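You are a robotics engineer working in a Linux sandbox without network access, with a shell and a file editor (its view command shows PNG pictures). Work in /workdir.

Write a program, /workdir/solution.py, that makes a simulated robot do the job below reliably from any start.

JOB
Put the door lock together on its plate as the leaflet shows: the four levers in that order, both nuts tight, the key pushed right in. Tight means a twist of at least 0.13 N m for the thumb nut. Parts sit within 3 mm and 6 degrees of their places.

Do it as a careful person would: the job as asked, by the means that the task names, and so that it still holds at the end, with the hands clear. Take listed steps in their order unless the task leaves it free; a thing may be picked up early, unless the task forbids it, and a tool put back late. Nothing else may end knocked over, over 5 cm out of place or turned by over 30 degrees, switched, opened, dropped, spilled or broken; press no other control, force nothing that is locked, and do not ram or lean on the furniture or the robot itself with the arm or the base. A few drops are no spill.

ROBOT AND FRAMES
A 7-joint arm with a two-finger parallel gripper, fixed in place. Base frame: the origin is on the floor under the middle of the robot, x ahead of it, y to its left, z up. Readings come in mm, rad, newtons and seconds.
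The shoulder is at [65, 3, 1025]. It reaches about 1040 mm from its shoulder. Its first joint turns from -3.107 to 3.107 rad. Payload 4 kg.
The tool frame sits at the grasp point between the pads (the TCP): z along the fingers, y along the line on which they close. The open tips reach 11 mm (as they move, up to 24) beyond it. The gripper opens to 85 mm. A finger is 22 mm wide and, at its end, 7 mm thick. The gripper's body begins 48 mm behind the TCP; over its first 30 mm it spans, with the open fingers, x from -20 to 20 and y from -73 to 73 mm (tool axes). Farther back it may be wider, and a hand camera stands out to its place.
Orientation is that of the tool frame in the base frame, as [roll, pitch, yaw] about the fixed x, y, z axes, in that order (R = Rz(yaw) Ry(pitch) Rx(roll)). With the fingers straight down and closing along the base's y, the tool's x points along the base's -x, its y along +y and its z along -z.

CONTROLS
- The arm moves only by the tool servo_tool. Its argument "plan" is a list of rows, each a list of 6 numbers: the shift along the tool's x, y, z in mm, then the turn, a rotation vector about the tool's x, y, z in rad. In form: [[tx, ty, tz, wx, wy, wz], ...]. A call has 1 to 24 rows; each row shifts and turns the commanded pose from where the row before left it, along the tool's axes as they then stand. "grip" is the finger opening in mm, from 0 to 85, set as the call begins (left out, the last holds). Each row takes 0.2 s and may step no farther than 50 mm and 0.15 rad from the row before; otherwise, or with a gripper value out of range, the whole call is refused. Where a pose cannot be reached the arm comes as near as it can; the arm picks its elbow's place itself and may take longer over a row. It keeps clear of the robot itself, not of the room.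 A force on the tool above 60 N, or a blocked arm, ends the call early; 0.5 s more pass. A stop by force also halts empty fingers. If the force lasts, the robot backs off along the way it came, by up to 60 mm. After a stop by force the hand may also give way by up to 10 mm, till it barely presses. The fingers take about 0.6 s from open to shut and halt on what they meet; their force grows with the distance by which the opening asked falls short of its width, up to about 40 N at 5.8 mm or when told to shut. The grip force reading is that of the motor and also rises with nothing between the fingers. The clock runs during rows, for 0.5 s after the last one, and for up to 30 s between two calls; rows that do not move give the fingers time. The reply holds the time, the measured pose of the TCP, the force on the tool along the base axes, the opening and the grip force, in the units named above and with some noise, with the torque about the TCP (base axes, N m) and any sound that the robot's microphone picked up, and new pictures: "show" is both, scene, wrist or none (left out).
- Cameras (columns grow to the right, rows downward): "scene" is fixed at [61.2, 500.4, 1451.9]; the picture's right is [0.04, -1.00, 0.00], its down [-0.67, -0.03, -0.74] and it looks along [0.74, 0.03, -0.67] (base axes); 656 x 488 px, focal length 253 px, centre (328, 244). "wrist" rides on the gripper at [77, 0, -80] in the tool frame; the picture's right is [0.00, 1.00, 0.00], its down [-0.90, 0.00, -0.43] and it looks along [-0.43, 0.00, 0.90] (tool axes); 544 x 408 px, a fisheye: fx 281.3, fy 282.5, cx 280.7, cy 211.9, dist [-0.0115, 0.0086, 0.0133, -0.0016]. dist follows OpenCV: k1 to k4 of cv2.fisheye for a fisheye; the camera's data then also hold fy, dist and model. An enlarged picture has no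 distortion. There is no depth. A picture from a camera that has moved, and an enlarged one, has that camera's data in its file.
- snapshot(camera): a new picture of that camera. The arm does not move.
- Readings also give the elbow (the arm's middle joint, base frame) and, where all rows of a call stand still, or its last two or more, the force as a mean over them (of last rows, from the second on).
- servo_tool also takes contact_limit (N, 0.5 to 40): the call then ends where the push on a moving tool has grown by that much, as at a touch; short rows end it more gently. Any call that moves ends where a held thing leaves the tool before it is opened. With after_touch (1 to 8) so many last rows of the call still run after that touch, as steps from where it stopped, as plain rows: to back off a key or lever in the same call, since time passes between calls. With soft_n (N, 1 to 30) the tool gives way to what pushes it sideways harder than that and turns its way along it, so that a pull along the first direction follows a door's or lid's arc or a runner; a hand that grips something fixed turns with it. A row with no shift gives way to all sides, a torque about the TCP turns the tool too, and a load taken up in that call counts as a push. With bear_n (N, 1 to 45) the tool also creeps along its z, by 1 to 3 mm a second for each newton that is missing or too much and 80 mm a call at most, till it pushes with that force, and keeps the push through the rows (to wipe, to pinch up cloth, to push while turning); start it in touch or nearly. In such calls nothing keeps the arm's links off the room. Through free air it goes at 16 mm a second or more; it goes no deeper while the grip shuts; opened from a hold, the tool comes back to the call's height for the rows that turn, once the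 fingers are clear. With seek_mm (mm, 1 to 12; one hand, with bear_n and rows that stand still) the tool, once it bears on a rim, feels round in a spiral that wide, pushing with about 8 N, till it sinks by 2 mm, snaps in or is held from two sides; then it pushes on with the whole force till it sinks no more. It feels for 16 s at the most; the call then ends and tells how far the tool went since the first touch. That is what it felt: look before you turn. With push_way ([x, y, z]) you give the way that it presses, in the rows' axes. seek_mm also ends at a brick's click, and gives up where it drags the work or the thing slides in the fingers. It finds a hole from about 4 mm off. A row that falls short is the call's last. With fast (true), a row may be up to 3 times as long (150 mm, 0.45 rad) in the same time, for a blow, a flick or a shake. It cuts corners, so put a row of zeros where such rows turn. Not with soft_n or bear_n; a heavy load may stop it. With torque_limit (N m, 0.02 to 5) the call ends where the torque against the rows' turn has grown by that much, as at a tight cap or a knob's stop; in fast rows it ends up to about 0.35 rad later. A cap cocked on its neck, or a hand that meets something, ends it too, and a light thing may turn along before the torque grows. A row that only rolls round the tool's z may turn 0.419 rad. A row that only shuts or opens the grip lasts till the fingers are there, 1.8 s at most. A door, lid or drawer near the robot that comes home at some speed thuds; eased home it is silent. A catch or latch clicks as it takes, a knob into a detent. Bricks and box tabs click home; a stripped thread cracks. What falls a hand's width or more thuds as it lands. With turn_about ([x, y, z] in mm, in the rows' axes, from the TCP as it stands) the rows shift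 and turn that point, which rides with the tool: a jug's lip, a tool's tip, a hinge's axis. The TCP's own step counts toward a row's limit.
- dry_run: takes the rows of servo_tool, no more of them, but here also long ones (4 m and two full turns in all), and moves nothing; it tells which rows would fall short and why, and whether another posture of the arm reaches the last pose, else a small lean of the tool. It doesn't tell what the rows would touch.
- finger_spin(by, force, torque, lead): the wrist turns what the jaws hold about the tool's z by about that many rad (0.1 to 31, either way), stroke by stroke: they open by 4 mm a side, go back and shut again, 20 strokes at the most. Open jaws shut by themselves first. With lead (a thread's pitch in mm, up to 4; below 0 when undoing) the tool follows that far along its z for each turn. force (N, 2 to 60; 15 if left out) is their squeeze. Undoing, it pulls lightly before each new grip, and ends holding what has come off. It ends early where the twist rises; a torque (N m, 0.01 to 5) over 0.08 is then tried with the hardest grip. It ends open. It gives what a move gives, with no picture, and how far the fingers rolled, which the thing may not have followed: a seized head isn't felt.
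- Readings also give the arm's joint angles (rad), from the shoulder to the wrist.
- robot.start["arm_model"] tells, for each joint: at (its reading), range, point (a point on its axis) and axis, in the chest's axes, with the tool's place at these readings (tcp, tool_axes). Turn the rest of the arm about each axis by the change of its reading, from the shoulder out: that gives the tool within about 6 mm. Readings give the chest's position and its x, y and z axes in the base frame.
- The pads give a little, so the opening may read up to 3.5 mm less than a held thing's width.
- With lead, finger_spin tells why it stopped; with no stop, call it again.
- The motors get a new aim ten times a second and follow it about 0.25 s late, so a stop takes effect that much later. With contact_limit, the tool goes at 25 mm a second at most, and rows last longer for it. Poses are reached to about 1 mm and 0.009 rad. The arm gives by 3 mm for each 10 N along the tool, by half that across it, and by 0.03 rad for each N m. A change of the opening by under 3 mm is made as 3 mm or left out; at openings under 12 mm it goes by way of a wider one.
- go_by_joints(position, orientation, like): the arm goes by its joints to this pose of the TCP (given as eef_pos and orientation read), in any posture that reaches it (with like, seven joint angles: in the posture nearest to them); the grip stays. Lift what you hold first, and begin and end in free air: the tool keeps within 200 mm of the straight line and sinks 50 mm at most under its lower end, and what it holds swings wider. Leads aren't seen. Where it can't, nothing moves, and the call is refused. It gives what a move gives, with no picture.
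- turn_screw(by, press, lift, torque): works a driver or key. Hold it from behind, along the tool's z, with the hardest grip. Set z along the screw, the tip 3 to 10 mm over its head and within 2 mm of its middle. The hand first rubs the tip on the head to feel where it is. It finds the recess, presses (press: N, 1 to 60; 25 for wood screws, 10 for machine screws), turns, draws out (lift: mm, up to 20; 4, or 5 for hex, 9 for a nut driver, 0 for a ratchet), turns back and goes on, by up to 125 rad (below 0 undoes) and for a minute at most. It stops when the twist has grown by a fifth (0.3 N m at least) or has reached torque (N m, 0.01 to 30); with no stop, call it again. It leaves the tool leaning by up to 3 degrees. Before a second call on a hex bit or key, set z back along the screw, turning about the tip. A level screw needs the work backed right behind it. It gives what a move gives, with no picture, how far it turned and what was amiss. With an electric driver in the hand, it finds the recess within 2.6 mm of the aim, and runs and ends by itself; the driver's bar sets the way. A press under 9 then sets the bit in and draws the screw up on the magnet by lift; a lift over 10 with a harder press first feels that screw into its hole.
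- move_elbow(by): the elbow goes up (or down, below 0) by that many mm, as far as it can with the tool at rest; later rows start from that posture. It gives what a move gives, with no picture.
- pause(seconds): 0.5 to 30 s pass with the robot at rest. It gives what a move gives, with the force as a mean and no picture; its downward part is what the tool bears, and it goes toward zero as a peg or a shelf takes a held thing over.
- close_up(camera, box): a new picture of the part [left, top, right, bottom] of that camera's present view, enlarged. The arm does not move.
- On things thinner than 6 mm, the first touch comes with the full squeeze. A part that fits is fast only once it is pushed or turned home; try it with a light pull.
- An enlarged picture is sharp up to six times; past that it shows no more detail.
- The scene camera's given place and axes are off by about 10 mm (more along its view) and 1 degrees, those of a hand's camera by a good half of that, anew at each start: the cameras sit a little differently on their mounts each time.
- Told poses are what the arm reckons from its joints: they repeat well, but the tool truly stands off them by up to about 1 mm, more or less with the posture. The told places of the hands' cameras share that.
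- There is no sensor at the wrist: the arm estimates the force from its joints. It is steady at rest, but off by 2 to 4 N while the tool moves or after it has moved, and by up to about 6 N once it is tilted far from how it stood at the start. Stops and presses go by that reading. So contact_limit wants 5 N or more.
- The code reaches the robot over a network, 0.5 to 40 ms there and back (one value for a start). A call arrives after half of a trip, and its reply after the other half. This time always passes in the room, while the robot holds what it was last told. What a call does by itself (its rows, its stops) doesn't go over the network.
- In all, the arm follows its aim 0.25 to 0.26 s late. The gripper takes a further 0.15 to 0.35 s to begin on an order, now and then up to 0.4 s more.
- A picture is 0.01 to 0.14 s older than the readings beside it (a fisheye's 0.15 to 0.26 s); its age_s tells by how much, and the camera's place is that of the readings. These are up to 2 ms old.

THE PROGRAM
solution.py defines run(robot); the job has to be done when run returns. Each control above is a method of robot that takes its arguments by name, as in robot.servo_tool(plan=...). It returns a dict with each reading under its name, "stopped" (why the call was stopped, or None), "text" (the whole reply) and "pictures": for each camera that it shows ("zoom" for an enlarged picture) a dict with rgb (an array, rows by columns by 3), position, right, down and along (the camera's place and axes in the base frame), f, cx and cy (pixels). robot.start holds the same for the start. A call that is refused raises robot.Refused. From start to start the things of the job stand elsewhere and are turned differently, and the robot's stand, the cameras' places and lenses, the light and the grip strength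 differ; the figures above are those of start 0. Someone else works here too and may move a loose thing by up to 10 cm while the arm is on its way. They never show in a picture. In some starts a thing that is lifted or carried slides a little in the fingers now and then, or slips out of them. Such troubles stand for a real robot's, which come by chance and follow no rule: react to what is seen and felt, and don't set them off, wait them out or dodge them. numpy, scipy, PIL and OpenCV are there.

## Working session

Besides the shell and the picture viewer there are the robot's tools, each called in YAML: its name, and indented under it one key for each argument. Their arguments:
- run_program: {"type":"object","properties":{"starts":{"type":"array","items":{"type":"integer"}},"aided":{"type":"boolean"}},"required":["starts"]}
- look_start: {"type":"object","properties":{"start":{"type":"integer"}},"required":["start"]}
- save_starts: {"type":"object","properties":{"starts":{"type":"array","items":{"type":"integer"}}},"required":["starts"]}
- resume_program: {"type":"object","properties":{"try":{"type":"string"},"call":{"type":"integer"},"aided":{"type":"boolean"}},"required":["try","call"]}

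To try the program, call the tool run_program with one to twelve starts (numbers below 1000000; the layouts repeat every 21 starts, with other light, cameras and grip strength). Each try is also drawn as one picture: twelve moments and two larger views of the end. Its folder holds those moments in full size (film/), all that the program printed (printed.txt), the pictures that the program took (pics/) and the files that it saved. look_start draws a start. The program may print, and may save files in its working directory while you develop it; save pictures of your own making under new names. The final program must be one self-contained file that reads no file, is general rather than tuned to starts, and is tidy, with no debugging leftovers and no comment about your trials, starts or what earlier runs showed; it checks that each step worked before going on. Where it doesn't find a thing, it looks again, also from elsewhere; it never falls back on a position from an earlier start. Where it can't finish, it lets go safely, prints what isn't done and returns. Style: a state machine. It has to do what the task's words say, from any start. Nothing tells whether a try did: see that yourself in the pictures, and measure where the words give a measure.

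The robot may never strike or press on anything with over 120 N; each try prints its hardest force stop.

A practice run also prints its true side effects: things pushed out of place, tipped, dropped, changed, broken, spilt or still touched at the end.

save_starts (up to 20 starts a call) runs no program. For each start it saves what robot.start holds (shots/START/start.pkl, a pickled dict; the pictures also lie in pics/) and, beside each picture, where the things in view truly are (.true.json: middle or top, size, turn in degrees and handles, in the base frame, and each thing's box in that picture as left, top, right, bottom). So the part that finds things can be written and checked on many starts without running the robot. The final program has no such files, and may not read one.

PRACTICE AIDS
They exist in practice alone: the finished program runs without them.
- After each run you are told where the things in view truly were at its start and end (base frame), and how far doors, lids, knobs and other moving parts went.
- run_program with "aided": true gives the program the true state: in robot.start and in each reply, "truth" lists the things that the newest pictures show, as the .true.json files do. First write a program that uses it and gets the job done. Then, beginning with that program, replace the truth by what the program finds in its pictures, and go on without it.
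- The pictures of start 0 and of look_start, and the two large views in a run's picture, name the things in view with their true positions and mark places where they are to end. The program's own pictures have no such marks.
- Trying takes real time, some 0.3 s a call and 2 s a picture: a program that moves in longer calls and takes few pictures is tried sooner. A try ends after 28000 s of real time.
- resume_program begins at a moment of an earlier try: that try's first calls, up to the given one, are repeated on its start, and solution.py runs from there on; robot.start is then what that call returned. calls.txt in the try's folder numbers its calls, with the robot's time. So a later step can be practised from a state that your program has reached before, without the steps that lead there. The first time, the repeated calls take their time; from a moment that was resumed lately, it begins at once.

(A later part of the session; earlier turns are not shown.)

run_program:
  starts: [31,38,42,43,44,45,46,47,48,49,50,51]
  aided: true

```text
start 31: the program ran to its end; ended at 1588 s after 634 calls; force stops 0; side effects: none; picture: runs/053_start31/film.png
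truly, at the start (base frame, mm): lock bolt middle [468.0, 256.0, 746.0], turned 47.0 degrees; brass lever middle [377.0, 548.0, 749.0], turned -45.0 degrees; blued lever middle [258.0, 434.0, 746.0], turned -75.0 degrees; copper lever middle [417.0, 615.0, 749.0], turned -36.0 degrees; black lever middle [355.0, 498.0, 749.0], turned -46.0 degrees; spacer sleeve middle [520.0, 515.0, 751.0], turned -131.0 degrees; spacer sleeve middle [530.0, 236.0, 751.0], turned 123.0 degrees; lock cover middle [686.0, 293.0, 752.0], turned 73.0 degrees; door key middle [628.0, 168.0, 775.0], turned -45.0 degrees; thumb nut middle [591.0, 326.0, 748.0], turned -131.0 degrees; thumb nut middle [609.0, 88.0, 748.0], turned 140.0 degrees; green drawer middle [733.0, 108.0, 784.0], turned -45.0 degrees; leaflet middle [638.0, 553.0, 995.0], turned -45.0 degrees
truly, at the end (base frame, mm): lock bolt middle [520.0, 416.0, 769.0], turned -46.0 degrees; blued lever middle [505.0, 430.0, 771.0], turned -45.0 degrees; lock cover middle [502.0, 417.0, 776.0], turned -46.0 degrees; door key middle [492.0, 407.0, 796.0], turned -46.0 degrees; thumb nut middle [461.0, 438.0, 796.0], turned -24.0 degrees; thumb nut middle [523.0, 376.0, 796.0], turned -113.0 degrees
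locate: the key is not to be seen
The lock is assembled.

start 38: the program ran to its end; ended at 1558 s after 592 calls; force stops 0; side effects: none; picture: runs/053_start38/film.png
truly, at the start (base frame, mm): lock bolt middle [337.0, 319.0, 753.0], turned 155.0 degrees; brass lever middle [354.0, 522.0, 749.0], turned -42.0 degrees; blued lever middle [240.0, 403.0, 747.0], turned -37.0 degrees; copper lever middle [380.0, 571.0, 749.0], turned -45.0 degrees; black lever middle [309.0, 473.0, 749.0], turned -44.0 degrees; spacer sleeve middle [319.0, 259.0, 751.0], turned -146.0 degrees; spacer sleeve middle [534.0, 274.0, 751.0], turned -137.0 degrees; lock cover middle [680.0, 264.0, 752.0], turned -55.0 degrees; door key middle [592.0, 133.0, 775.0], turned -45.0 degrees; thumb nut middle [398.0, 185.0, 748.0], turned -92.0 degrees; thumb nut middle [465.0, 177.0, 748.0], turned -48.0 degrees; leaflet middle [602.0, 517.0, 995.0], turned -45.0 degrees
truly, at the end (base frame, mm): lock bolt middle [484.0, 381.0, 769.0], turned -45.0 degrees; blued lever middle [469.0, 394.0, 771.0], turned -45.0 degrees; lock cover middle [467.0, 382.0, 776.0], turned -46.0 degrees; door key middle [456.0, 372.0, 796.0], turned -46.0 degrees; thumb nut middle [426.0, 403.0, 796.0], turned 17.0 degrees; thumb nut middle [488.0, 341.0, 796.0], turned 57.0 degrees; leaflet middle [602.0, 517.0, 995.0], turned -45.0 degrees
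The lock is assembled.

start 42: the program ran to its end; ended at 1528 s after 583 calls; force stops 0; side effects: none; picture: runs/053_start42/film.png
truly, at the start (base frame, mm): lock bolt middle [299.0, 403.0, 746.0], turned 16.0 degrees; brass lever middle [377.0, 548.0, 749.0], turned -45.0 degrees; blued lever middle [276.0, 453.0, 749.0], turned -50.0 degrees; copper lever middle [448.0, 591.0, 749.0], turned -49.0 degrees; black lever middle [343.0, 510.0, 749.0], turned -41.0 degrees; spacer sleeve middle [338.0, 341.0, 751.0], turned 68.0 degrees; spacer sleeve middle [434.0, 316.0, 753.0], turned -1.0 degrees; lock cover middle [678.0, 290.0, 752.0], turned -131.0 degrees; door key middle [628.0, 168.0, 775.0], turned -45.0 degrees; thumb nut middle [431.0, 243.0, 748.0], turned 147.0 degrees; thumb nut middle [544.0, 201.0, 748.0], turned 33.0 degrees; green drawer middle [733.0, 108.0, 784.0], turned -45.0 degrees; blue drawer middle [832.0, 9.0, 784.0], turned -45.0 degrees
truly, at the end (base frame, mm): lock bolt middle [520.0, 417.0, 769.0], turned -46.0 degrees; blued lever middle [505.0, 428.0, 771.0], turned -45.0 degrees; lock cover middle [503.0, 416.0, 776.0], turned -46.0 degrees; door key middle [492.0, 407.0, 796.0], turned -44.0 degrees; thumb nut middle [461.0, 438.0, 796.0], turned -105.0 degrees; thumb nut middle [523.0, 376.0, 796.0], turned 138.0 degrees
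the key seems to have moved
The lock is assembled.

start 43: the program ran to its end; ended at 1597 s after 645 calls; force stops 0; side effects: none; picture: runs/053_start43/film.png
truly, at the start (base frame, mm): lock bolt middle [284.0, 483.0, 746.0], turned 137.0 degrees; brass lever middle [363.0, 607.0, 749.0], turned -39.0 degrees; blued lever middle [291.0, 532.0, 749.0], turned -45.0 degrees; copper lever middle [461.0, 636.0, 747.0], turned -70.0 degrees; black lever middle [328.0, 571.0, 749.0], turned -37.0 degrees; spacer sleeve middle [643.0, 138.0, 751.0], turned -48.0 degrees; spacer sleeve middle [526.0, 331.0, 751.0], turned -134.0 degrees; lock cover middle [648.0, 353.0, 752.0], turned -19.0 degrees; door key middle [628.0, 239.0, 775.0], turned -45.0 degrees; thumb nut middle [482.0, 348.0, 748.0], turned -18.0 degrees; thumb nut middle [578.0, 278.0, 748.0], turned -97.0 degrees; knurled nut middle [78.0, 622.0, 749.0], turned 135.0 degrees; knurled nut middle [35.0, 665.0, 749.0], turned 135.0 degrees; knurled nut middle [117.0, 661.0, 749.0], turned 135.0 degrees
truly, at the end (base frame, mm): lock bolt middle [520.0, 487.0, 769.0], turned -45.0 degrees; blued lever middle [505.0, 500.0, 771.0], turned -44.0 degrees; lock cover middle [502.0, 488.0, 776.0], turned -45.0 degrees; door key middle [491.0, 477.0, 796.0], turned -45.0 degrees; thumb nut middle [461.0, 509.0, 796.0], turned 91.0 degrees; thumb nut middle [523.0, 447.0, 796.0], turned -2.0 degrees
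align: stopped in row 6: the held thing left the tool; the commanded pose is now the measured one
The lock is assembled.

start 44: the program ran to its end; ended at 1246 s after 506 calls; force stops 0; side effects: none; picture: runs/053_start44/film.png
truly, at the start (base frame, mm): lock bolt middle [315.0, 501.0, 757.0], turned 4.0 degrees; brass lever middle [306.0, 661.0, 749.0], turned -44.0 degrees; blued lever middle [210.0, 575.0, 747.0], turned -53.0 degrees; copper lever middle [363.0, 737.0, 749.0], turned -51.0 degrees; black lever middle [256.0, 634.0, 749.0], turned -49.0 degrees; spacer sleeve middle [639.0, 379.0, 751.0], turned 168.0 degrees; lock cover middle [578.0, 471.0, 752.0], turned 8.0 degrees; door key middle [557.0, 309.0, 775.0], turned -45.0 degrees; thumb nut middle [476.0, 388.0, 748.0], turned -4.0 degrees; thumb nut middle [370.0, 355.0, 748.0], turned -132.0 degrees; knurled nut middle [7.0, 693.0, 749.0], turned 135.0 degrees; knurled nut middle [46.0, 732.0, 749.0], turned 135.0 degrees
truly, at the end (base frame, mm): lock bolt middle [450.0, 558.0, 769.0], turned -45.0 degrees; lock cover middle [430.0, 558.0, 776.0], turned -45.0 degrees; door key middle [421.0, 548.0, 796.0], turned -44.0 degrees; thumb nut middle [390.0, 580.0, 796.0], turned 104.0 degrees; thumb nut middle [453.0, 518.0, 796.0], turned -22.0 degrees
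locate: the bolt is no longer in its place
The lock is assembled.

start 45: the program ran to its end; ended at 1260 s after 505 calls; force stops 0; side effects: none; picture: runs/053_start45/film.png
truly, at the start (base frame, mm): lock bolt middle [501.0, 491.0, 746.0], turned -137.0 degrees; brass lever middle [441.0, 543.0, 749.0], turned -48.0 degrees; blued lever middle [384.0, 432.0, 748.0], turned -42.0 degrees; copper lever middle [478.0, 575.0, 749.0], turned -45.0 degrees; black lever middle [405.0, 505.0, 749.0], turned -45.0 degrees; spacer sleeve middle [665.0, 467.0, 751.0], turned 91.0 degrees; spacer sleeve middle [583.0, 538.0, 751.0], turned -170.0 degrees; lock cover middle [732.0, 315.0, 752.0], turned 14.0 degrees; door key middle [698.0, 168.0, 775.0], turned -45.0 degrees; thumb nut middle [544.0, 253.0, 748.0], turned 59.0 degrees; thumb nut middle [608.0, 266.0, 748.0], turned -93.0 degrees; knurled nut middle [148.0, 552.0, 749.0], turned 135.0 degrees; knurled nut middle [106.0, 594.0, 749.0], turned 135.0 degrees; knurled nut middle [187.0, 590.0, 749.0], turned 135.0 degrees; knurled nut middle [145.0, 633.0, 749.0], turned 135.0 degrees; brass cap middle [230.0, 633.0, 746.0], turned 135.0 degrees
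truly, at the end (base frame, mm): lock bolt middle [592.0, 416.0, 769.0], turned -45.0 degrees; blued lever middle [576.0, 429.0, 771.0], turned -45.0 degrees; lock cover middle [572.0, 417.0, 776.0], turned -46.0 degrees; door key middle [562.0, 407.0, 796.0], turned -44.0 degrees; thumb nut middle [532.0, 438.0, 796.0], turned 167.0 degrees; thumb nut middle [594.0, 376.0, 796.0], turned 17.0 degrees
The lock is assembled.

start 46: the program ran to its end; ended at 1788 s after 734 calls; force stops 0; side effects: none; picture: runs/053_start46/film.png
truly, at the start (base frame, mm): lock bolt middle [465.0, 287.0, 746.0], turned -108.0 degrees; brass lever middle [386.0, 560.0, 749.0], turned -49.0 degrees; blued lever middle [331.0, 439.0, 747.0], turned -51.0 degrees; copper lever middle [429.0, 617.0, 750.0], turned -53.0 degrees; black lever middle [365.0, 485.0, 748.0], turned -38.0 degrees; spacer sleeve middle [365.0, 290.0, 751.0], turned 30.0 degrees; spacer sleeve middle [543.0, 507.0, 751.0], turned -108.0 degrees; lock cover middle [649.0, 319.0, 752.0], turned 46.0 degrees; door key middle [628.0, 168.0, 775.0], turned -45.0 degrees; thumb nut middle [529.0, 173.0, 748.0], turned 141.0 degrees; thumb nut middle [529.0, 108.0, 748.0], turned -108.0 degrees; knurled nut middle [78.0, 552.0, 749.0], turned 135.0 degrees; knurled nut middle [117.0, 590.0, 749.0], turned 135.0 degrees; knurled nut middle [35.0, 594.0, 749.0], turned 135.0 degrees; knurled nut middle [74.0, 633.0, 749.0], turned 135.0 degrees; brass cap middle [159.0, 633.0, 746.0], turned 135.0 degrees
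truly, at the end (base frame, mm): lock bolt middle [521.0, 417.0, 769.0], turned -45.0 degrees; blued lever middle [505.0, 429.0, 771.0], turned -45.0 degrees; lock cover middle [502.0, 417.0, 776.0], turned -45.0 degrees; door key middle [492.0, 407.0, 796.0], turned -45.0 degrees; thumb nut middle [461.0, 438.0, 796.0], turned -92.0 degrees; thumb nut middle [523.0, 376.0, 796.0], turned -2.0 degrees
align: stopped in row 5: the held thing left the tool; the commanded pose is now the measured one
check: the key does not sit right
check: the key does not sit right
The lock is assembled.

start 47: the program ran to its end; ended at 2014 s after 1036 calls; force stops 0; side effects: none; picture: runs/053_start47/film.png
truly, at the start (base frame, mm): lock bolt middle [562.0, -307.0, 746.0], turned -54.0 degrees; brass lever middle [548.0, -377.0, 749.0], turned -135.0 degrees; blued lever middle [401.0, -306.0, 746.0], turned -139.0 degrees; copper lever middle [592.0, -428.0, 749.0], turned -141.0 degrees; black lever middle [480.0, -335.0, 749.0], turned -132.0 degrees; spacer sleeve middle [288.0, -472.0, 751.0], turned -35.0 degrees; spacer sleeve middle [538.0, -527.0, 751.0], turned -158.0 degrees; lock cover middle [291.0, -674.0, 752.0], turned 120.0 degrees; door key middle [168.0, -628.0, 775.0], turned -135.0 degrees; thumb nut middle [237.0, -460.0, 748.0], turned 53.0 degrees; thumb nut middle [269.0, -509.0, 748.0], turned -169.0 degrees; knurled nut middle [590.0, -117.0, 749.0], turned 45.0 degrees; brass cap middle [633.0, -159.0, 746.0], turned 45.0 degrees; knurled nut middle [552.0, -78.0, 749.0], turned 45.0 degrees; leaflet middle [553.0, -638.0, 995.0], turned -135.0 degrees; name plate middle [695.0, -210.0, 750.0], turned -135.0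 degrees
truly, at the end (base frame, mm): lock bolt middle [417.0, -521.0, 769.0], turned -135.0 degrees; brass lever middle [430.0, -506.0, 768.0], turned -135.0 degrees; copper lever middle [429.0, -505.0, 774.0], turned -134.0 degrees; black lever middle [481.0, -311.0, 749.0], turned -127.0 degrees; spacer sleeve middle [288.0, -472.0, 751.0], turned -35.0 degrees; spacer sleeve middle [538.0, -527.0, 751.0], turned -158.0 degrees; lock cover middle [291.0, -674.0, 752.0], turned 120.0 degrees; door key middle [168.0, -628.0, 775.0], turned -135.0 degrees; thumb nut middle [237.0, -460.0, 748.0], turned 53.0 degrees; thumb nut middle [269.0, -509.0, 748.0], turned -169.0 degrees
pick: the brass lever is not in the fingers
pick: the brass lever is not in the fingers
pick: the brass lever is not in the fingers
pick: the brass lever is not in the fingers
pick: the brass lever is not in the fingers
insert: the blued lever is not in the fingers
locate: the copper lever is no longer in its place
locate: the copper lever is not to be seen
pick: the black lever is not in the fingers
pick: the black lever is not in the fingers
pick: the black lever is not in the fingers
pick: the black lever is not in the fingers
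pick: the black lever is not in the fingers
pick: the black lever is not in the fingers
pick: the black lever is not in the fingers
pick: the black lever is not in the fingers
locate: the black lever is no longer in its place
pick: the black lever is not in the fingers
set_down: stopped in row 19: the held thing left the tool; the commanded pose is now the measured one
set_down: stopped in row 15: the held thing left the tool; the commanded pose is now the measured one
pick: the black lever is not in the fingers
pick: the black lever is not in the fingers
pick: the black lever is not in the fingers
pick: the black lever is not in the fingers
Not done: black lever, left sleeve, right sleeve, cover, left nut, right nut, key

start 48: the program ran to its end; ended at 1514 s after 537 calls; force stops 0; side effects: none; picture: runs/053_start48/film.png
truly, at the start (base frame, mm): lock bolt middle [275.0, 429.0, 753.0], turned -29.0 degrees; brass lever middle [224.0, 628.0, 749.0], turned -44.0 degrees; blued lever middle [133.0, 481.0, 743.0], turned -76.0 degrees; copper lever middle [295.0, 688.0, 747.0], turned -45.0 degrees; black lever middle [197.0, 579.0, 749.0], turned -42.0 degrees; spacer sleeve middle [374.0, 381.0, 751.0], turned 136.0 degrees; spacer sleeve middle [324.0, 597.0, 751.0], turned 66.0 degrees; lock cover middle [506.0, 442.0, 752.0], turned -61.0 degrees; door key middle [486.0, 239.0, 775.0], turned -45.0 degrees; thumb nut middle [365.0, 338.0, 748.0], turned 9.0 degrees; thumb nut middle [390.0, 281.0, 748.0], turned 46.0 degrees; knurled nut middle [-64.0, 622.0, 749.0], turned 135.0 degrees; knurled nut middle [-25.0, 661.0, 749.0], turned 135.0 degrees; knurled nut middle [-106.0, 665.0, 749.0], turned 135.0 degrees; brass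 cap middle [18.0, 704.0, 746.0], turned 135.0 degrees; knurled nut middle [-67.0, 704.0, 749.0], turned 135.0 degrees
truly, at the end (base frame, mm): lock bolt middle [379.0, 487.0, 769.0], turned -45.0 degrees; blued lever middle [364.0, 499.0, 771.0], turned -45.0 degrees; lock cover middle [361.0, 487.0, 776.0], turned -46.0 degrees; door key middle [351.0, 478.0, 796.0], turned -45.0 degrees; thumb nut middle [320.0, 509.0, 796.0], turned 121.0 degrees; thumb nut middle [382.0, 447.0, 796.0], turned 130.0 degrees; leaflet middle [503.0, 616.0, 995.0], turned -45.0 degrees; green drawer middle [592.0, 179.0, 784.0], turned -45.0 degrees
The lock is assembled.

start 49: the program ran to its end; ended at 1496 s after 576 calls; force stops 0; side effects: none; picture: runs/053_start49/film.png
truly, at the start (base frame, mm): lock bolt middle [603.0, 419.0, 746.0], turned 35.0 degrees; brass lever middle [340.0, 650.0, 749.0], turned -37.0 degrees; blued lever middle [252.0, 558.0, 749.0], turned -31.0 degrees; copper lever middle [400.0, 721.0, 747.0], turned -32.0 degrees; black lever middle [281.0, 618.0, 749.0], turned -41.0 degrees; spacer sleeve middle [714.0, 384.0, 751.0], turned -94.0 degrees; spacer sleeve middle [371.0, 428.0, 753.0], turned -138.0 degrees; lock cover middle [565.0, 203.0, 752.0], turned -21.0 degrees; door key middle [592.0, 274.0, 775.0], turned -45.0 degrees; thumb nut middle [469.0, 283.0, 748.0], turned -35.0 degrees; thumb nut middle [437.0, 318.0, 748.0], turned 158.0 degrees; green drawer middle [698.0, 214.0, 784.0], turned -45.0 degrees; blue drawer middle [797.0, 115.0, 784.0], turned -45.0 degrees; teal drawer middle [776.0, 292.0, 784.0], turned -45.0 degrees
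truly, at the end (base frame, mm): lock bolt middle [485.0, 523.0, 769.0], turned -45.0 degrees; blued lever middle [469.0, 535.0, 771.0], turned -46.0 degrees; lock cover middle [467.0, 524.0, 776.0], turned -45.0 degrees; door key middle [456.0, 514.0, 796.0], turned -44.0 degrees; thumb nut middle [488.0, 482.0, 796.0], turned 74.0 degrees; thumb nut middle [426.0, 544.0, 796.0], turned -92.0 degrees
align: stopped in row 4: the held thing left the tool; the commanded pose is now the measured one
The lock is assembled.

start 50: the program ran to its end; ended at 1327 s after 528 calls; force stops 0; side effects: none; picture: runs/053_start50/film.png
truly, at the start (base frame, mm): lock bolt middle [516.0, 293.0, 754.0], turned -99.0 degrees; brass lever middle [462.0, 539.0, 749.0], turned -47.0 degrees; blued lever middle [356.0, 420.0, 746.0], turned -23.0 degrees; copper lever middle [518.0, 587.0, 749.0], turned -59.0 degrees; black lever middle [393.0, 517.0, 749.0], turned -46.0 degrees; spacer sleeve middle [569.0, 529.0, 751.0], turned -144.0 degrees; lock cover middle [707.0, 343.0, 752.0], turned 37.0 degrees; thumb nut middle [597.0, 200.0, 748.0], turned -26.0 degrees; thumb nut middle [662.0, 113.0, 748.0], turned 35.0 degrees; green drawer middle [804.0, 108.0, 784.0], turned -45.0 degrees
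truly, at the end (base frame, mm): lock bolt middle [592.0, 417.0, 769.0], turned -45.0 degrees; blued lever middle [575.0, 428.0, 771.0], turned -45.0 degrees; lock cover middle [573.0, 416.0, 776.0], turned -45.0 degrees; door key middle [563.0, 407.0, 796.0], turned -45.0 degrees; thumb nut middle [532.0, 438.0, 796.0], turned 82.0 degrees; thumb nut middle [594.0, 376.0, 796.0], turned 143.0 degrees
The lock is assembled.

start 51: the program ran to its end; ended at 1478 s after 602 calls; force stops 0; side effects: none; picture: runs/053_start51/film.png
truly, at the start (base frame, mm): lock bolt middle [260.0, 529.0, 746.0], turned -4.0 degrees; brass lever middle [301.0, 680.0, 749.0], turned -39.0 degrees; blued lever middle [207.0, 616.0, 749.0], turned -49.0 degrees; copper lever middle [367.0, 743.0, 749.0], turned -59.0 degrees; black lever middle [264.0, 646.0, 749.0], turned -45.0 degrees; spacer sleeve middle [484.0, 629.0, 751.0], turned -120.0 degrees; spacer sleeve middle [660.0, 370.0, 751.0], turned -134.0 degrees; lock cover middle [592.0, 427.0, 752.0], turned -103.0 degrees; door key middle [557.0, 309.0, 775.0], turned -45.0 degrees; thumb nut middle [442.0, 378.0, 748.0], turned -27.0 degrees; thumb nut middle [462.0, 312.0, 748.0], turned -95.0 degrees; knurled nut middle [7.0, 693.0, 749.0], turned 135.0 degrees
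truly, at the end (base frame, mm): lock bolt middle [450.0, 558.0, 769.0], turned -45.0 degrees; lock cover middle [431.0, 558.0, 776.0], turned -45.0 degrees; door key middle [422.0, 548.0, 796.0], turned -45.0 degrees; thumb nut middle [390.0, 580.0, 796.0], turned 80.0 degrees; thumb nut middle [453.0, 518.0, 796.0], turned -16.0 degrees
align: stopped in row 6: the held thing left the tool; the commanded pose is now the measured one
insert: the key does not go in
insert: the key does not go in
check: the key does not sit right
locate: the key is no longer in its place
The lock is assembled.
```

```bash
cd /workdir && ls runs | tail -15 && wc -l src/*.py && head -c 6000 runs/053_start47/log.txt
```

```text
050_start54
051_start24
052_start23
053_start31
053_start38
053_start42
053_start43
053_start44
053_start45
053_start46
053_start47
053_start48
053_start49
053_start50
053_start51
   185 src/a_geometry.py
   213 src/b_models.py
   326 src/c_vision.py
   197 src/d_parts.py
   151 src/e_arm.py
   236 src/f_bench.py
   572 src/g_job.py
  1880 total
== FIND_PLATE bolt t=0 call 0 cpu 2
== CALIBRATE bolt t=10 call 6 cpu 5
calibrated 5 1.08 [ 418.75 -501.91  763.51] [ -2.96   4.69 -16.96]
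== SURVEY bolt t=43 call 21 cpu 7
examine key 1 0.98 [264.8 -84.3 -21.    1.8  -0.4  -0.2] False T:ok d=[ 2.1 -0.1  0.9] tilt=1/0 yaw+0
examine cover 10 1.12 [ 209.3   31.9  -23.    -0.5    0.3 -105. ] True T:OFF d=[3.2 0.8 1. ] tilt=0/0 yaw+0
examine brass lever 50 0.34 [ 110.8 -100.4  -17.   -11.9  -13.1  -95.1] True T:OFF d=[-295.1 -112.5    5.4] tilt=17/0 yaw-94
examine nut 1 0.95 [ 111.2 -100.3  -21.2    1.3   -2.5   -0.1] True T:ok d=[ 0.4 -1.1  2.3] tilt=2/0 yaw+0
examine bolt 10 0.0 [-61.  -23.7 -22.    0.    0.    0. ] False T:OFF d=[-150.8 -168.9    2. ] tilt=0/0 yaw-80
examine bolt 10 0.1 [ 60.6  63.  -22.2  -0.5  -0.2 -99.9] True T:OFF d=[-168.8 -243.4    2. ] tilt=0/0 yaw+179
examine brass lever 50 0.33 [ 100.4 -155.3   -6.7  -14.6   11.3   79.8] True T:OFF d=[-295.  -109.7    4.1] tilt=18/0 yaw+80
examine nut 1 1.06 [  97.4 -156.6  -20.7    2.6   -0.2    0.2] True T:OFF d=[ 1.7 -0.7  2.8] tilt=2/0 yaw+0
examine sleeve 1 1.04 [  69.7 -113.4  -23.2    0.1    0.1   -0.2] True T:ok d=[1.  0.3 0.3] tilt=0/0 yaw+0
examine sleeve 1 0.8 [ -3.7 -11.  -21.7   3.4   0.9  -0. ] True T:OFF d=[124.9 -19.2   1.8] tilt=3/0 yaw+0
last look 1.15 [ 0.19  0.6  -0.01 -0.   -0.   -0.  ]
last look 0.71 [ 2.23  0.84 -0.04  0.    0.    0.  ]
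examine blued lever 50 0.67 [-151.7 -145.2  -11.5   27.    -0.1   -2.8] True T:OFF d=[-1.  -2.4  6.2] tilt=26/16 yaw+1
examine bolt 10 0.0 [-55.7 -23.6 -22.    0.    0.    0. ] False T:OFF d=[-154.5 -172.7    2. ] tilt=0/0 yaw-80
examine bolt 10 0.07 [ 32.2  63.9 -21.9   0.6   0.1 -89.4] True T:OFF d=[-154.8 -229.4    2. ] tilt=0/0 yaw-170
examine brass lever 50 0.28 [  95.4 -153.5   -5.3   18.9   11.6   75.5] True T:OFF d=[-292.8 -108.9    4.8] tilt=22/0 yaw+75
last look 0.72 [ 3.92  1.54 -0.04 -0.    0.    0.  ]
examine copper lever 50 1.04 [-203.    77.   -14.2    0.6   -0.1   -6.1] True T:ok d=[1.7 0.5 1.8] tilt=0/0 yaw+0
examine bolt 10 0.91 [-248.3  -81.9  -22.1    0.8    2.1   82.4] True T:ok d=[2.4 1.2 0.1] tilt=2/0 yaw+1
examine blued lever 50 0.71 [-153.7 -144.6  -12.2   26.7   -0.    -2.9] True T:OFF d=[ 0.7 -1.4  5.5] tilt=26/16 yaw+1
examine brass lever 50 0.88 [-209.2    6.1  -16.3    1.4   -1.1   -0.4] True T:ok d=[2.1 0.9 0.2] tilt=1/0 yaw+0
examine black lever 50 1.07 [-189.5  -72.9  -17.7    0.3   -9.2    3. ] True T:ok d=[ 1.1 -0.   2.7] tilt=9/8 yaw+0
examine blued lever 50 0.83 [-154.7 -145.2  -17.1   24.8    2.2   -3.6] True T:ok d=[ 0.8  0.  -0.3] tilt=24/16 yaw+0
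== LOCATE bolt t=64 call 56 cpu 11
measure bolt 0.95 [-248.6  -81.2  -23.1    0.9   -0.2   80.9] 2 True T:ok d=[2.  0.3 1.1] tilt=0/0 yaw+0
check bolt 316.07 -23.0 False
plan 2.43 False
== PICK bolt t=77 call 62 cpu 12
grasp [ 90.    0.   27.8 180.    0.   90. ] 36 48
last look 1.08 [-0.41 -0.4  -0.04 -0.    0.   -0.  ]
at grasp [-0.16  0.2  -0.3  -0.    0.01 -0.  ] [0.3, 0.4, 0.8]
gripped 36.0 28.6 [0.8, 0.8, 0.7]
== ALIGN bolt t=105 call 76 cpu 12
held 0.93 [-0.03 -0.14 -0.01  0.59 -0.4  -0.01] T:ok d=[ 1.3 -0.2  1.4] tilt=0/0 yaw+0
plate 0.97 [ 0.34 -0.44  0.34 -0.    0.01  0.04]
== INSERT bolt t=113 call 81 cpu 13
held 0.9 [ 0.13 -0.02 -0.13 -0.12 -0.8  -0.1 ] T:ok d=[0.6 0.4 0.7] tilt=0/1 yaw+0
inserted False 0.5 [-0.07 -0.05  0.15] [-1.3, -0.5, -0.4] misfit 0.58 -0.46
== RELEASE bolt t=127 call 88 cpu 16
== CHECK bolt t=134 call 90 cpu 16
measure bolt 0.86 [-33.9  13.    0.7  -0.    0.8   0.3] 2 True T:ok d=[ 1.4 -0.2  1.1] tilt=0/0 yaw+0
check bolt 1.21 0.89 False
== LOCATE brass lever t=148 call 97 cpu 16
measure brass lever 1.0 [-207.8    6.1  -15.2   -0.4   -0.2   -0.1] 2 True T:ok d=[ 1.1 -0.3  0.9] tilt=0/0 yaw+0
check brass lever 173.9 -19.3 False
plan 1.96 False
== PICK brass lever t=170 call 108 cpu 17
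grasp [ 34.   -1.   21.8 180.    0.    0. ] 23 35
last look 1.14 [-0.56 -0.63  0.05  0.    0.    0.  ]
at grasp [-0.3  -0.63  0.54 -0.   -0.    0.  ] [1.9, -0.4, 0.7]
gripped 14.4 0.0 [1.4, -1.2, 4.2]
!! pick: the brass lever is not in the fingers
== RECOVER brass lever t=198 call 120 cpu 17
== HUNT brass lever t=204 call 122 cpu 17
measure brass lever 0.93 [-208.6   16.7  -14.3   -0.4    0.2    1.7] 2 True T:ok d=[1.8 0.2 1.6] tilt=0/0 yaw+0
== LOCATE brass lever t=223 call 131 cpu 17
measure brass lever 1.02 [-208.5   16.7  -15.2   -0.2    0.     1.6] 3 True T:ok d=[1.7 0.2 0.8] tilt=0/0 yaw+0
check brass lever 174.92 -19.27 False
plan 1.95 False
== PICK brass lever t=240 call 139 cpu 21
grasp [ 34.   -1.   21.8 180.    0.    0. ] 23 35
last look 1.14 [-0.27 -0.59 -0.    0.    0.   -0.  ]
at grasp [-0.21 -0.07 -0.25  0.    0.    0.  ] [2.1, -0.4, -0.8]
gripped 14.7 0.0 [0.8, 1.1, 3.1]
!! pick: the brass lever is not in the fingers
== RECOVER brass lever t=264 call 150 cpu 21
== HUNT brass lever t=270 call 152 cpu 21
measure brass lever 0.95 [-209.2   25.5  -15.    -0.2    0.2    3.7] 2 True T:ok d=[2.2 0.8 0.9] tilt=0/0 yaw+0
== LOCATE brass lever t=281 call 157 cpu 21
measure brass lever 1.03 [-208.8   25.3  -15.3   -0.2   -0.     3.6] 3 True T:ok d=[1.8 0.7 0.7] tilt=0/0 yaw+0
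check brass lever 176.43 -19.34 False
plan 1.95 False
== PICK brass lever t=307 call 169 cpu 24
grasp [ 34.   -1.   21.8 180.    0.    0. ] 23 35
last look 1.14 [-0.48 -0.34  0.05  0.    0.   -0.  ]
at grasp [0.27 0.78 0.13 0.01 0.   0.  ] [0.9, 0.0, -0.2]
gripped 14.1 0.1 [0.5, 0.3, 3.3]
!! pick: the brass lever is not in the fingers
== RECOVER brass lever t=334 call 182 cpu 25
== HUNT brass lever t=340 call 184 cpu 25
measure brass lever 0.19 [-208.5   21.2    5.2    8.6   -0.8    2.5] 2 True T:OFF d=[-10.9  10.9  21.4] tilt=8/0 yaw-3
examine brass lever 3234 0.95 [-210.2   36.3  -16.3    5.9   -0.4    5.8] True T:ok d=[ 2.2  0.4 -0.2] tilt=5/0 yaw+0
== LOCATE brass lever t=361 call 196 cpu 27
measure brass lever 1.05 [-210.2   35.8  -15.2   -0.    -0.     5.7] 3 True T:ok d=[1.9 0.6 0.9] tilt=0/0 yaw+0
check brass lever 180.01 -19.16 False
plan 6.76 
```

```bash
cd /workdir && cat src/a_geometry.py src/b_models.py
```

```text
"""Assembles the lever door lock on its plate, as its leaflet shows.

The hand camera does the measuring.  The program finds the plate, calibrates the camera's mount on it and
then runs a state machine over the leaflet's steps: find the part, pick it up, measure it in the fingers,
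line it up, put it in, check it.  Lengths are in mm and poses are 4 x 4 matrices in the base frame.
The lock's frame has its origin on top of the steel plate, x toward the bolt's head and y toward the pins.
"""
import collections
import contextlib
import enum
import functools
import heapq
import itertools

import cv2
import numpy as np
from scipy.optimize import least_squares
from scipy.spatial.transform import Rotation

UP = np.array([0.0, 0.0, 1.0])


# ------------------------------------------------------------------------------------------ geometry

def shift(x=0.0, y=0.0, z=0.0):
    pose = np.eye(4)
    pose[:3, 3] = x, y, z
    return pose


def turn(axis, degrees):
    pose = np.eye(4)
    c, s = np.cos(np.radians(degrees)), np.sin(np.radians(degrees))
    i, j = {'x': (1, 2), 'y': (2, 0), 'z': (0, 1)}[axis]
    pose[i, i], pose[i, j], pose[j, i], pose[j, j] = c, -s, s, c
    return pose


def twist(steps):
    """Poses from rows of a shift and a rotation vector."""
    steps = np.asarray(steps, float)
    poses = np.zeros(steps.shape[:-1] + (4, 4))
    poses[..., :3, :3] = Rotation.from_rotvec(steps[..., 3:]).as_matrix()
    poses[..., :3, 3] = steps[..., :3]
    poses[..., 3, 3] = 1
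    return poses


def untwist(pose):
    return np.r_[pose[:3, 3], Rotation.from_matrix(pose[:3, :3]).as_rotvec()]


def inverse(pose):
    out = np.eye(4)
    out[:3, :3] = pose[:3, :3].T
    out[:3, 3] = -pose[:3, :3].T @ pose[:3, 3]
    return out


def carry(pose, points):
    return points @ np.swapaxes(pose[..., :3, :3], -1, -2) + (pose[:3, 3] if pose.ndim == 2 else pose[:, None, :3, 3])


def raised(pose, height):
    return shift(z=height) @ pose


def unit(vectors):
    return vectors / np.maximum(np.linalg.norm(vectors, axis=-1, keepdims=True), 1e-9)


def wrap(degrees):
    return (degrees + 180) % 360 - 180


def angle_between(a, b):
    return np.degrees(np.arccos(np.clip(unit(a) @ unit(b), -1, 1)))


def swing(a, b):
    """The shortest turn that takes direction a to direction b."""
    return twist(np.r_[0, 0, 0, unit(np.cross(a, b)) * np.radians(angle_between(a, b))])


def heading(pose):
    return np.degrees(np.arctan2(pose[1, 0], pose[0, 0]))


DOWN = turn('x', 180)


def swivel(tool):
    """The heading that a tool would have if it were set upright."""
    return heading(swing(tool[:3, 2], -UP) @ tool)


def line(start, goal, step, way_round=0.0):
    """Tool poses on the straight way; of the turns that lead to the goal it makes the one nearest to way_round."""
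    leans = [untwist(swing(-UP, pose[:3, 2])) for pose in (start, goal)]
    angle = way_round + wrap(swivel(goal) - swivel(start) - way_round)
    count = int(np.ceil(max(np.linalg.norm(goal[:3, 3] - start[:3, 3]) / step, 1,
                            (np.linalg.norm(leans[1] - leans[0]) + np.radians(abs(angle))) / 0.13)))
    return [shift(*(start[:3, 3] * (1 - t) + goal[:3, 3] * t)) @ twist(leans[0] * (1 - t) + leans[1] * t)
            @ turn('z', swivel(start) + angle * t) @ DOWN for t in np.arange(1, count + 1) / count]


class Boxes:
    """A set of oriented boxes."""

    def __init__(self, centres=(), halves=(), axes=()):
        self.centres = np.reshape(centres, (-1, 3)).astype(float)
        self.halves = np.reshape(halves, (-1, 3)).astype(float)
        self.axes = np.reshape(axes, (-1, 3, 3)).astype(float)

    @staticmethod
    def of(*spans):
        """From rows of x from, x to, y from, y to, z from, z to."""
        spans = np.reshape(spans, (-1, 3, 2))
        return Boxes(spans.mean(2), np.abs(np.diff(spans, axis=2)) / 2, [np.eye(3)] * len(spans))

    @staticmethod
    def post(x, y, radius, bottom, top):
        """An upright cylinder, as an octagon."""
        slab = Boxes.of((-radius, radius, -0.41 * radius, 0.41 * radius, bottom, top))
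        return sum((slab.at(shift(x, y) @ turn('z', a)) for a in (0, 45, 90, 135)), Boxes())

    def __add__(self, other):
        return Boxes(np.r_[self.centres, other.centres], np.r_[self.halves, other.halves], np.r_[self.axes, other.axes])

    def at(self, pose):
        return Boxes(carry(pose, self.centres), self.halves, pose[:3, :3] @ self.axes)

    def part(self, which):
        return Boxes(self.centres[which], self.halves[which], self.axes[which])

    def grown(self, by):
        return Boxes(self.centres, np.maximum(self.halves + by, 0.01), self.axes)

    def corners(self):
        signs = np.array(list(itertools.product((-1, 1), repeat=3)))
        return (self.centres[:, None] + (signs * self.halves[:, None]) @ self.axes.swapaxes(1, 2)).reshape(-1, 3)

    def gap(self, other, enough=25.0):
        """A lower bound of the distance to the other boxes; below zero where they overlap."""
        if not len(self.centres) or not len(other.centres):
            return enough
        offset = np.einsum('ijk,jkl->ijl', self.centres[:, None] - other.centres, other.axes)
        rough = np.linalg.norm(np.maximum(np.abs(offset) - other.halves, 0), axis=2)
        i, j = np.nonzero(rough - np.linalg.norm(self.halves, axis=1)[:, None] < enough)
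        if not len(i):
            return enough
        mine, theirs = self.axes[i].swapaxes(1, 2), other.axes[j].swapaxes(1, 2)
        ways = unit(np.concatenate([mine, theirs, np.cross(mine[:, :, None], theirs[:, None]).reshape(-1, 9, 3)], 1))
        gaps = (np.abs(ways @ (self.centres[i] - other.centres[j])[..., None])
                - np.abs(ways @ self.axes[i]) @ self.halves[i][..., None]
                - np.abs(ways @ other.axes[j]) @ other.halves[j][..., None])[..., 0]
        gaps[np.linalg.norm(ways, axis=2) < 0.5] = -np.inf
        return min(enough, gaps.max(1).min())

    @property
    def tops(self):
        return self.centres[:, 2] + (np.abs(self.axes[:, 2]) * self.halves).sum(1)

    def floors(self, points):
        """The top of the highest level box under each point."""
        offset = np.einsum('ijk,jkl->ijl', points[:, None] - self.centres, self.axes)
        under = (np.abs(offset[..., :2]) < self.halves[:, :2]).all(2) & (self.tops < points[:, 2:] + 1)
        return np.where(under, self.tops, -1e6).max(1)

    def hide(self, eye, points):
        """Which points lie behind a box, seen from the eye."""
        rays = points - eye
        if not len(rays):
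            return np.zeros(0, bool)
        middle, toward = rays.mean(0), self.centres - eye
        share = np.clip(toward @ middle / (middle @ middle), 0, 1)
        near = self.part(np.linalg.norm(toward - share[:, None] * middle, axis=1)
                         < np.linalg.norm(self.halves, axis=1) + np.linalg.norm(rays - middle, axis=1).max())
        start, way = (eye - near.centres)[:, None] @ near.axes, rays @ near.axes
        way[np.abs(way) < 1e-9] = 1e-9
        middles, spans = (-start / way).T, np.abs(near.halves[:, None] / way).T
        enter, leave = (middles - spans).max(0), (middles + spans).min(0)
        return ((enter < leave) & (enter < 1) & (leave > 0)).any(1)


# -------------------------------------------------------------------------------- shapes of the things

def arc(x, y, radius, start=0, stop=360):
    angles = np.radians(np.linspace(start, stop, max(3, int(abs(stop - start) / 15)) + 1))
    return np.c_[x + radius * np.cos(angles), y + radius * np.sin(angles)]


def circle(x, y, radius):
    return arc(x, y, radius)[:-1]


def slot(left, right, radius):
    return np.r_[arc(right, 0, radius, -90, 90), arc(left, 0, radius, 90, 270)]


def rounded(left, right, half, radius):
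    x, y = (right - radius, left + radius), half - radius
    return np.r_[arc(x[0], y, radius, 0, 90), arc(x[1], y, radius, 90, 180),
                 arc(x[1], -y, radius, 180, 270), arc(x[0], -y, radius, 270, 360)]


def along(outline, spacing):
    """Evenly spaced points of a closed outline, and its direction at each."""
    outline = np.asarray(outline, float)
    sides = np.roll(outline, -1, 0) - outline
    ends = np.r_[0, np.cumsum(np.linalg.norm(sides, axis=1))]
    count = max(12, int(ends[-1] / spacing))
    places = (np.arange(count) + 0.5) * ends[-1] / count
    i = np.searchsorted(ends, places) - 1
    return outline[i] + unit(sides[i]) * (places - ends[i])[:, None], unit(sides[i])


class Shape:
    """The edges of a thing, for finding its pose in pictures; boxes enclose it, and solid ones hide its far edges."""

    def __init__(self, boxes, solid=None):
        self.boxes, self.solid = boxes, boxes if solid is None else solid
        self.points, self.tangents, self.faces, self.sides = (np.zeros((0, 3)) for _ in range(4))
        self.heights, self.bores, self.rods = np.zeros(0), np.zeros(0), []

    def rim(self, outline, z, other_z, hole=False, spacing=1.5, pose=np.eye(4), keep=None):
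        """The edge at height z of a wall that follows a counter-clockwise outline and ends at other_z."""
        flat, way = along(outline, spacing)
        if keep:
            flat, way = flat[keep(*flat.T)], way[keep(*flat.T)]
        count, rotation = len(flat), pose[:3, :3].T
        side = np.c_[way[:, 1], -way[:, 0], np.zeros(count)] * (-1 if hole else 1)
        self.points = np.r_[self.points, carry(pose, np.c_[flat, np.full(count, z)])]
        self.tangents = np.r_[self.tangents, np.c_[way, np.zeros(count)] @ rotation]
        self.faces = np.r_[self.faces, np.tile(UP * np.sign(z - other_z), (count, 1)) @ rotation]
        self.sides = np.r_[self.sides, side @ rotation]
        self.heights = np.r_[self.heights, np.full(count, abs(z - other_z))]
        self.bores = np.r_[self.bores, np.full(count, np.ptp(flat, axis=0).min() if hole else 1e6)]
        return self

    def wall(self, outline, bottom, top, **options):
        return self.rim(outline, top, bottom, **options).rim(outline, bottom, top, **options)

    def rod(self, x, y, radius, bottom, top, spacing=1.5):
        """An upright cylinder, whose outline depends on where it is seen from."""
        self.rods.append((np.array([x, y]), radius, np.arange(bottom + spacing / 2, top, spacing)))
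        return self

    def edges(self, eye):
        """Points, directions and outward normals of the edges that show from the eye, and which are outlines."""
        view = unit(eye - self.points)
        face, side = (view * self.faces).sum(1), (view * self.sides).sum(1)
        through = (side > 0) & (self.heights * (1 - face ** 2) < self.bores * side * -face)
        outline = np.where(face > 0, side * self.heights < 0.1, through & (side * self.heights >= 0.1))
        crease = (face > 0.1) & (side * self.heights > 0.9)
        shown = outline | crease
        outward = np.where((face > 0)[:, None], self.sides, self.faces)
        out = [(self.points[shown], self.tangents[shown], outward[shown], outline[shown])]
        for centre, radius, heights in self.rods:
            toward = eye[:2] - centre
            if np.linalg.norm(toward) < max(2 * radius, 0.2 * abs(eye[2] - heights.mean())):
                continue
            middle, spread = np.arctan2(toward[1], toward[0]), np.arccos(radius / np.linalg.norm(toward))
            for angle in (middle - spread, middle + spread):
                normals = np.tile([np.cos(angle), np.sin(angle), 0], (len(heights), 1))
                points = np.c_[centre + radius * normals[:, :2], heights]
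                out.append((points, np.tile(UP, (len(heights), 1)), normals, np.ones(len(heights), bool)))
        return [np.concatenate(column) for column in zip(*out)]


BENCH = -23.0
BENCH_TOP = ((-261, 450), (-224, 131))
PINS = ((-34.0, 12.5, 3.0, 1.8), (14.0, 12.5, 2.5, 1.25))
STUDS = ((-44.0, -14.0), (44.0, -14.0))
BUSH = (0.0, -12.0)
PIN_TOP, STUD_TOP = 20.7, 34.3
KEY_BLOCK = (265.0, -85.0, -20.0)
BOW = shift(z=55)


def plate_shape():
    boxes = Boxes.of((-88, 88, -50.5, 50.5, BENCH, -2.5), (-70, 58, -34, 34, -2.5, 0)) + Boxes.post(*BUSH, 6.2, 0, 5.3)
    shape = Shape(boxes).wall([(-69.9, -33.7), (57.8, -33.7), (57.8, 33.7), (-69.9, 33.7)], -2.5, 0, spacing=2.5)
    shape.rim(circle(*BUSH, 6.15), 5.3, 0).rim(circle(*BUSH, 3.8), 5.3, 0, hole=True)
    for x, y, radius, tip, top in [pin + (PIN_TOP,) for pin in PINS] + [stud + (3, 1.95, STUD_TOP) for stud in STUDS]:
        shape.rim(circle(x, y, tip), top, top - 30).rod(x, y, radius, 2, top - 3, 3)
        shape.boxes = shape.solid = shape.boxes + Boxes.of((x - radius, x + radius, y - radius, y + radius, 0, top))
    for x, y in itertools.product((-80, 80), (-42, 42)):
        shape.rim(circle(x, y, 3), -1.9, -2.5)
    return shape


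def lever_outlines(belly, gate):
    outer = [(-10, 4), (-10, -4), (-5, -10.5), (20, -10.5), (28, -10.5 - belly), (40, -10.5 - belly), (48, -10.5),
             (65, -10.5), (65, 10.5), (-5, 10.5)]
    return [np.array(outer), circle(0, 0, 3.7), slot(gate, gate + 10, 3.5)]


def lever_shape(belly, gate):
    outer, hole, gate = lever_outlines(belly, gate)
    shape = Shape(Boxes.of((-5, 65, -10.5, 10.5, 0, 3), (-10, -5, -6, 6, 0, 3), (25, 43, -10.5 - belly, -10.5, 0, 3)), Boxes())
    return shape.wall(outer, 0, 3).wall(hole, 0, 3, hole=True, spacing=1).wall(gate, 0, 3, hole=True, spacing=1)


def bolt_shape():
    boxes = Boxes.of((-12.8, 72, -10.4, 10.4, 0, 4), (72, 108.4, -10.4, 10.4, 0, 13))
    shape, outer = Shape(boxes, boxes.part([1])), rounded(-12.8, 108.4, 10.3, 1.5)
    shape.rim(outer, 0, 4).rim(outer, 3.9, 0, keep=lambda x, y: x < 71).rim(rounded(72.3, 107.8, 10.1, 1.5), 12.6, 4)
    for outline in (slot(-3, 3, 3.7), slot(45, 51, 3.3)):
        shape.wall(outline, 0, 3.9, hole=True, spacing=1)
    return shape


def cover_shape():
    shape = Shape(Boxes.of((-57, 57, -29, 29, 0, 25)))
    shape.rim(rounded(-57, 57, 29, 3), 25, 0, spacing=2.5)
    shape.rim(rounded(-57, 57, 29, 1), 0, 25, spacing=2.5, keep=lambda x, y: (x < 55) | (y < 0))
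    keyhole = np.r_[arc(*BUSH, 4.2, -57, 237), arc(0, -20.7, 2.3, 180, 360)]
    for outline in [circle(*stud, 3.6) for stud in STUDS] + [keyhole]:
        shape.rim(outline, 25, 24.9, hole=True, spacing=0.7)
    for trim in (-0.45, 0.45):
        shape.rim(rounded(-54 - trim, 54 + trim, 26 + trim, 3 + trim), 25.3, 25.25, spacing=4)
    return shape


def sleeve_shape():
    shape = Shape(Boxes.post(0, 0, 7, 0, 22)).wall(circle(0, 0, 6.9), 0, 22, spacing=1).rod(0, 0, 6.9, 0, 22, 1)
    return shape.wall(circle(0, 0, 3.4), 0, 22, hole=True, spacing=0.7)


def nut_shape():
    body = Boxes.post(0, 0, 9.55, 0, 13.5)
    shape = Shape(body + Boxes.of((-3, 3, -3, 3, 13.5, 16)), body)
    shape.rim(circle(0, 0, 3.2), 0, 0.05, hole=True, spacing=0.6).rim(circle(0, 0, 8.7), 0, 0.05, spacing=1.5)
    return shape.rim(circle(0, 0, 9.55), 1, 2, spacing=1).rim(circle(0, 0, 9.55), 13.1, 1, spacing=1).rod(0, 0, 9.45, 1, 13.1, 1)


def key_shape():
    bow, side, end = BOW @ turn('x', 90), turn('z', 90) @ turn('x', 90), turn('x', 90)
    boxes = Boxes.of((-13, 13, -1.7, 1.7, 48, 62), (-9, 9, -1.7, 1.7, 43, 67), (-3.3, 3.3, -3.3, 3.3, 0, 43), (-1.5, 1.5, -10, 0, 7, 17.5),
                     (-4.5, 4.5, -4.5, 4.5, 40, 43))
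    solid = Boxes.of((-9, 9, -2.2, 2.2, 44, 53), (-2, 2, -10.4, 0, 6.6, 17.9)) + Boxes.post(0, 0, 5.3, 39.5, 43.5) + Boxes.post(0, 0, 3.7, 1, 40)
    shape = Shape(boxes, solid).wall(rounded(-13, 13, 12, 10), -1.6, 1.6, pose=bow, spacing=1, keep=lambda x, y: y > -11.5)
    shape.wall(circle(0, 3, 4.2), -1.6, 1.6, pose=bow, hole=True, spacing=1)
    shape.wall([(-9.9, 7), (-3.4, 7), (-3.4, 17.5), (-9.9, 17.5)], -1.5, 1.5, pose=side, spacing=0.7, keep=lambda x, y: abs(x + 6.7) < 3.1)
    shape.rim([(-1.5, 7), (1.5, 7), (1.5, 17.5), (-1.5, 17.5)], 9.9, 3.4, pose=end, spacing=0.5)
    return shape.wall(circle(0, 0, 5), 40, 43, spacing=1).rim(circle(0, 0, 2.2), 0, 5, spacing=0.7).rod(0, 0, 3.35, 2, 39, 1)


def furniture():
    """What stands round the plate, in the lock's frame: bench, sill, leaflets, racks, key block and drawers."""
    rails = [(x - 4, x + 4, -139, 90, BENCH, BENCH + 8) for x in (-205, -155)]
    rails += [(x - 4, x + 4, -149, -108, BENCH, BENCH + 8) for x in (-33, 39)]
    floors = [(-209, -151, -139, 90, BENCH, BENCH + 1.5), (-37, 43, -149, -108, BENCH, BENCH + 1.5)]
    fixed = [(-900, 1200, -228, 140, BENCH - 40, BENCH - 0.7), (-280, 1200, 134, 400, BENCH, 87), (-280, 1200, 118, 400, 68, 87)]
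    others = [(243, 287, -108, -64, BENCH, BENCH + 30)] + [(329, 700, y - 21, y + 21, BENCH, BENCH + 89) for y in (-56, 54)]
    leaflets = Boxes.of((-220, 900, 0, 60, 0, 330)).at(shift(0, 122, 87) @ turn('x', -24))
    return Boxes.of(*rails, *floors, *fixed, *others) + leaflets


def finger_reach(opening):
    """How far the fingertips stand beyond the TCP."""
    return np.sqrt(57.1 ** 2 - (opening / 2 - 6.2) ** 2) - 33.1


def fingers(opening, least=None):
    """The fingers at this opening, or all the room that they sweep down to the least opening."""
    least = opening if least is None else least
    inner, outer, tip, root = least / 2, opening / 2, finger_reach(least), finger_reach(opening)
    one = Boxes.of((-11, 11, inner, outer + 7, root - 38, tip), (-8, 8, outer + 7, outer + 13, root - 42, tip - 7),
                   (-19.5, 19.5, inner, outer + 31, root - 58, tip - 39),
                   (-20, 20, 6 + inner / 2, 54 + outer / 2, -62, root - 58), (-20, 20, 0, 66 + outer / 4, -97, -62))
    return one + one.at(turn('z', 180))


@functools.lru_cache(maxsize=None)
def padded_hand(opening, least, sideways, ahead=0.0, behind=3.0):
    """The hand with some air round it: a little at the fingertips and more farther back."""
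    both = fingers(opening, least)
    return (both.part([0, 1, 5, 6]).grown((sideways, sideways, ahead)) + both.part([2, 3, 4, 7, 8, 9]).grown(behind)
            + WRIST.grown(4 + 2 * sideways))


def slack(width):
    """The opening that lets go of a thing of this width."""
    return min(85, max(width + 8, 15))


def open_hand(width, sideways, ahead):
    return padded_hand(slack(width), width, sideways, ahead)


WRIST = (Boxes.of((-19, 19, -25, 25, -65, -51), (-57, -30, -18, 18, -125, -87), (38, 101, -13, 13, -128, -86),
                  (38, 82, -50, 50, -177, -142), (-48, 48, -60, 60, -360, -255)) + Boxes.post(0, 0, 39, -260, -103))
SHUT_HAND = padded_hand(0, 0, 0.5, -1.5)
PLATE = plate_shape()
```

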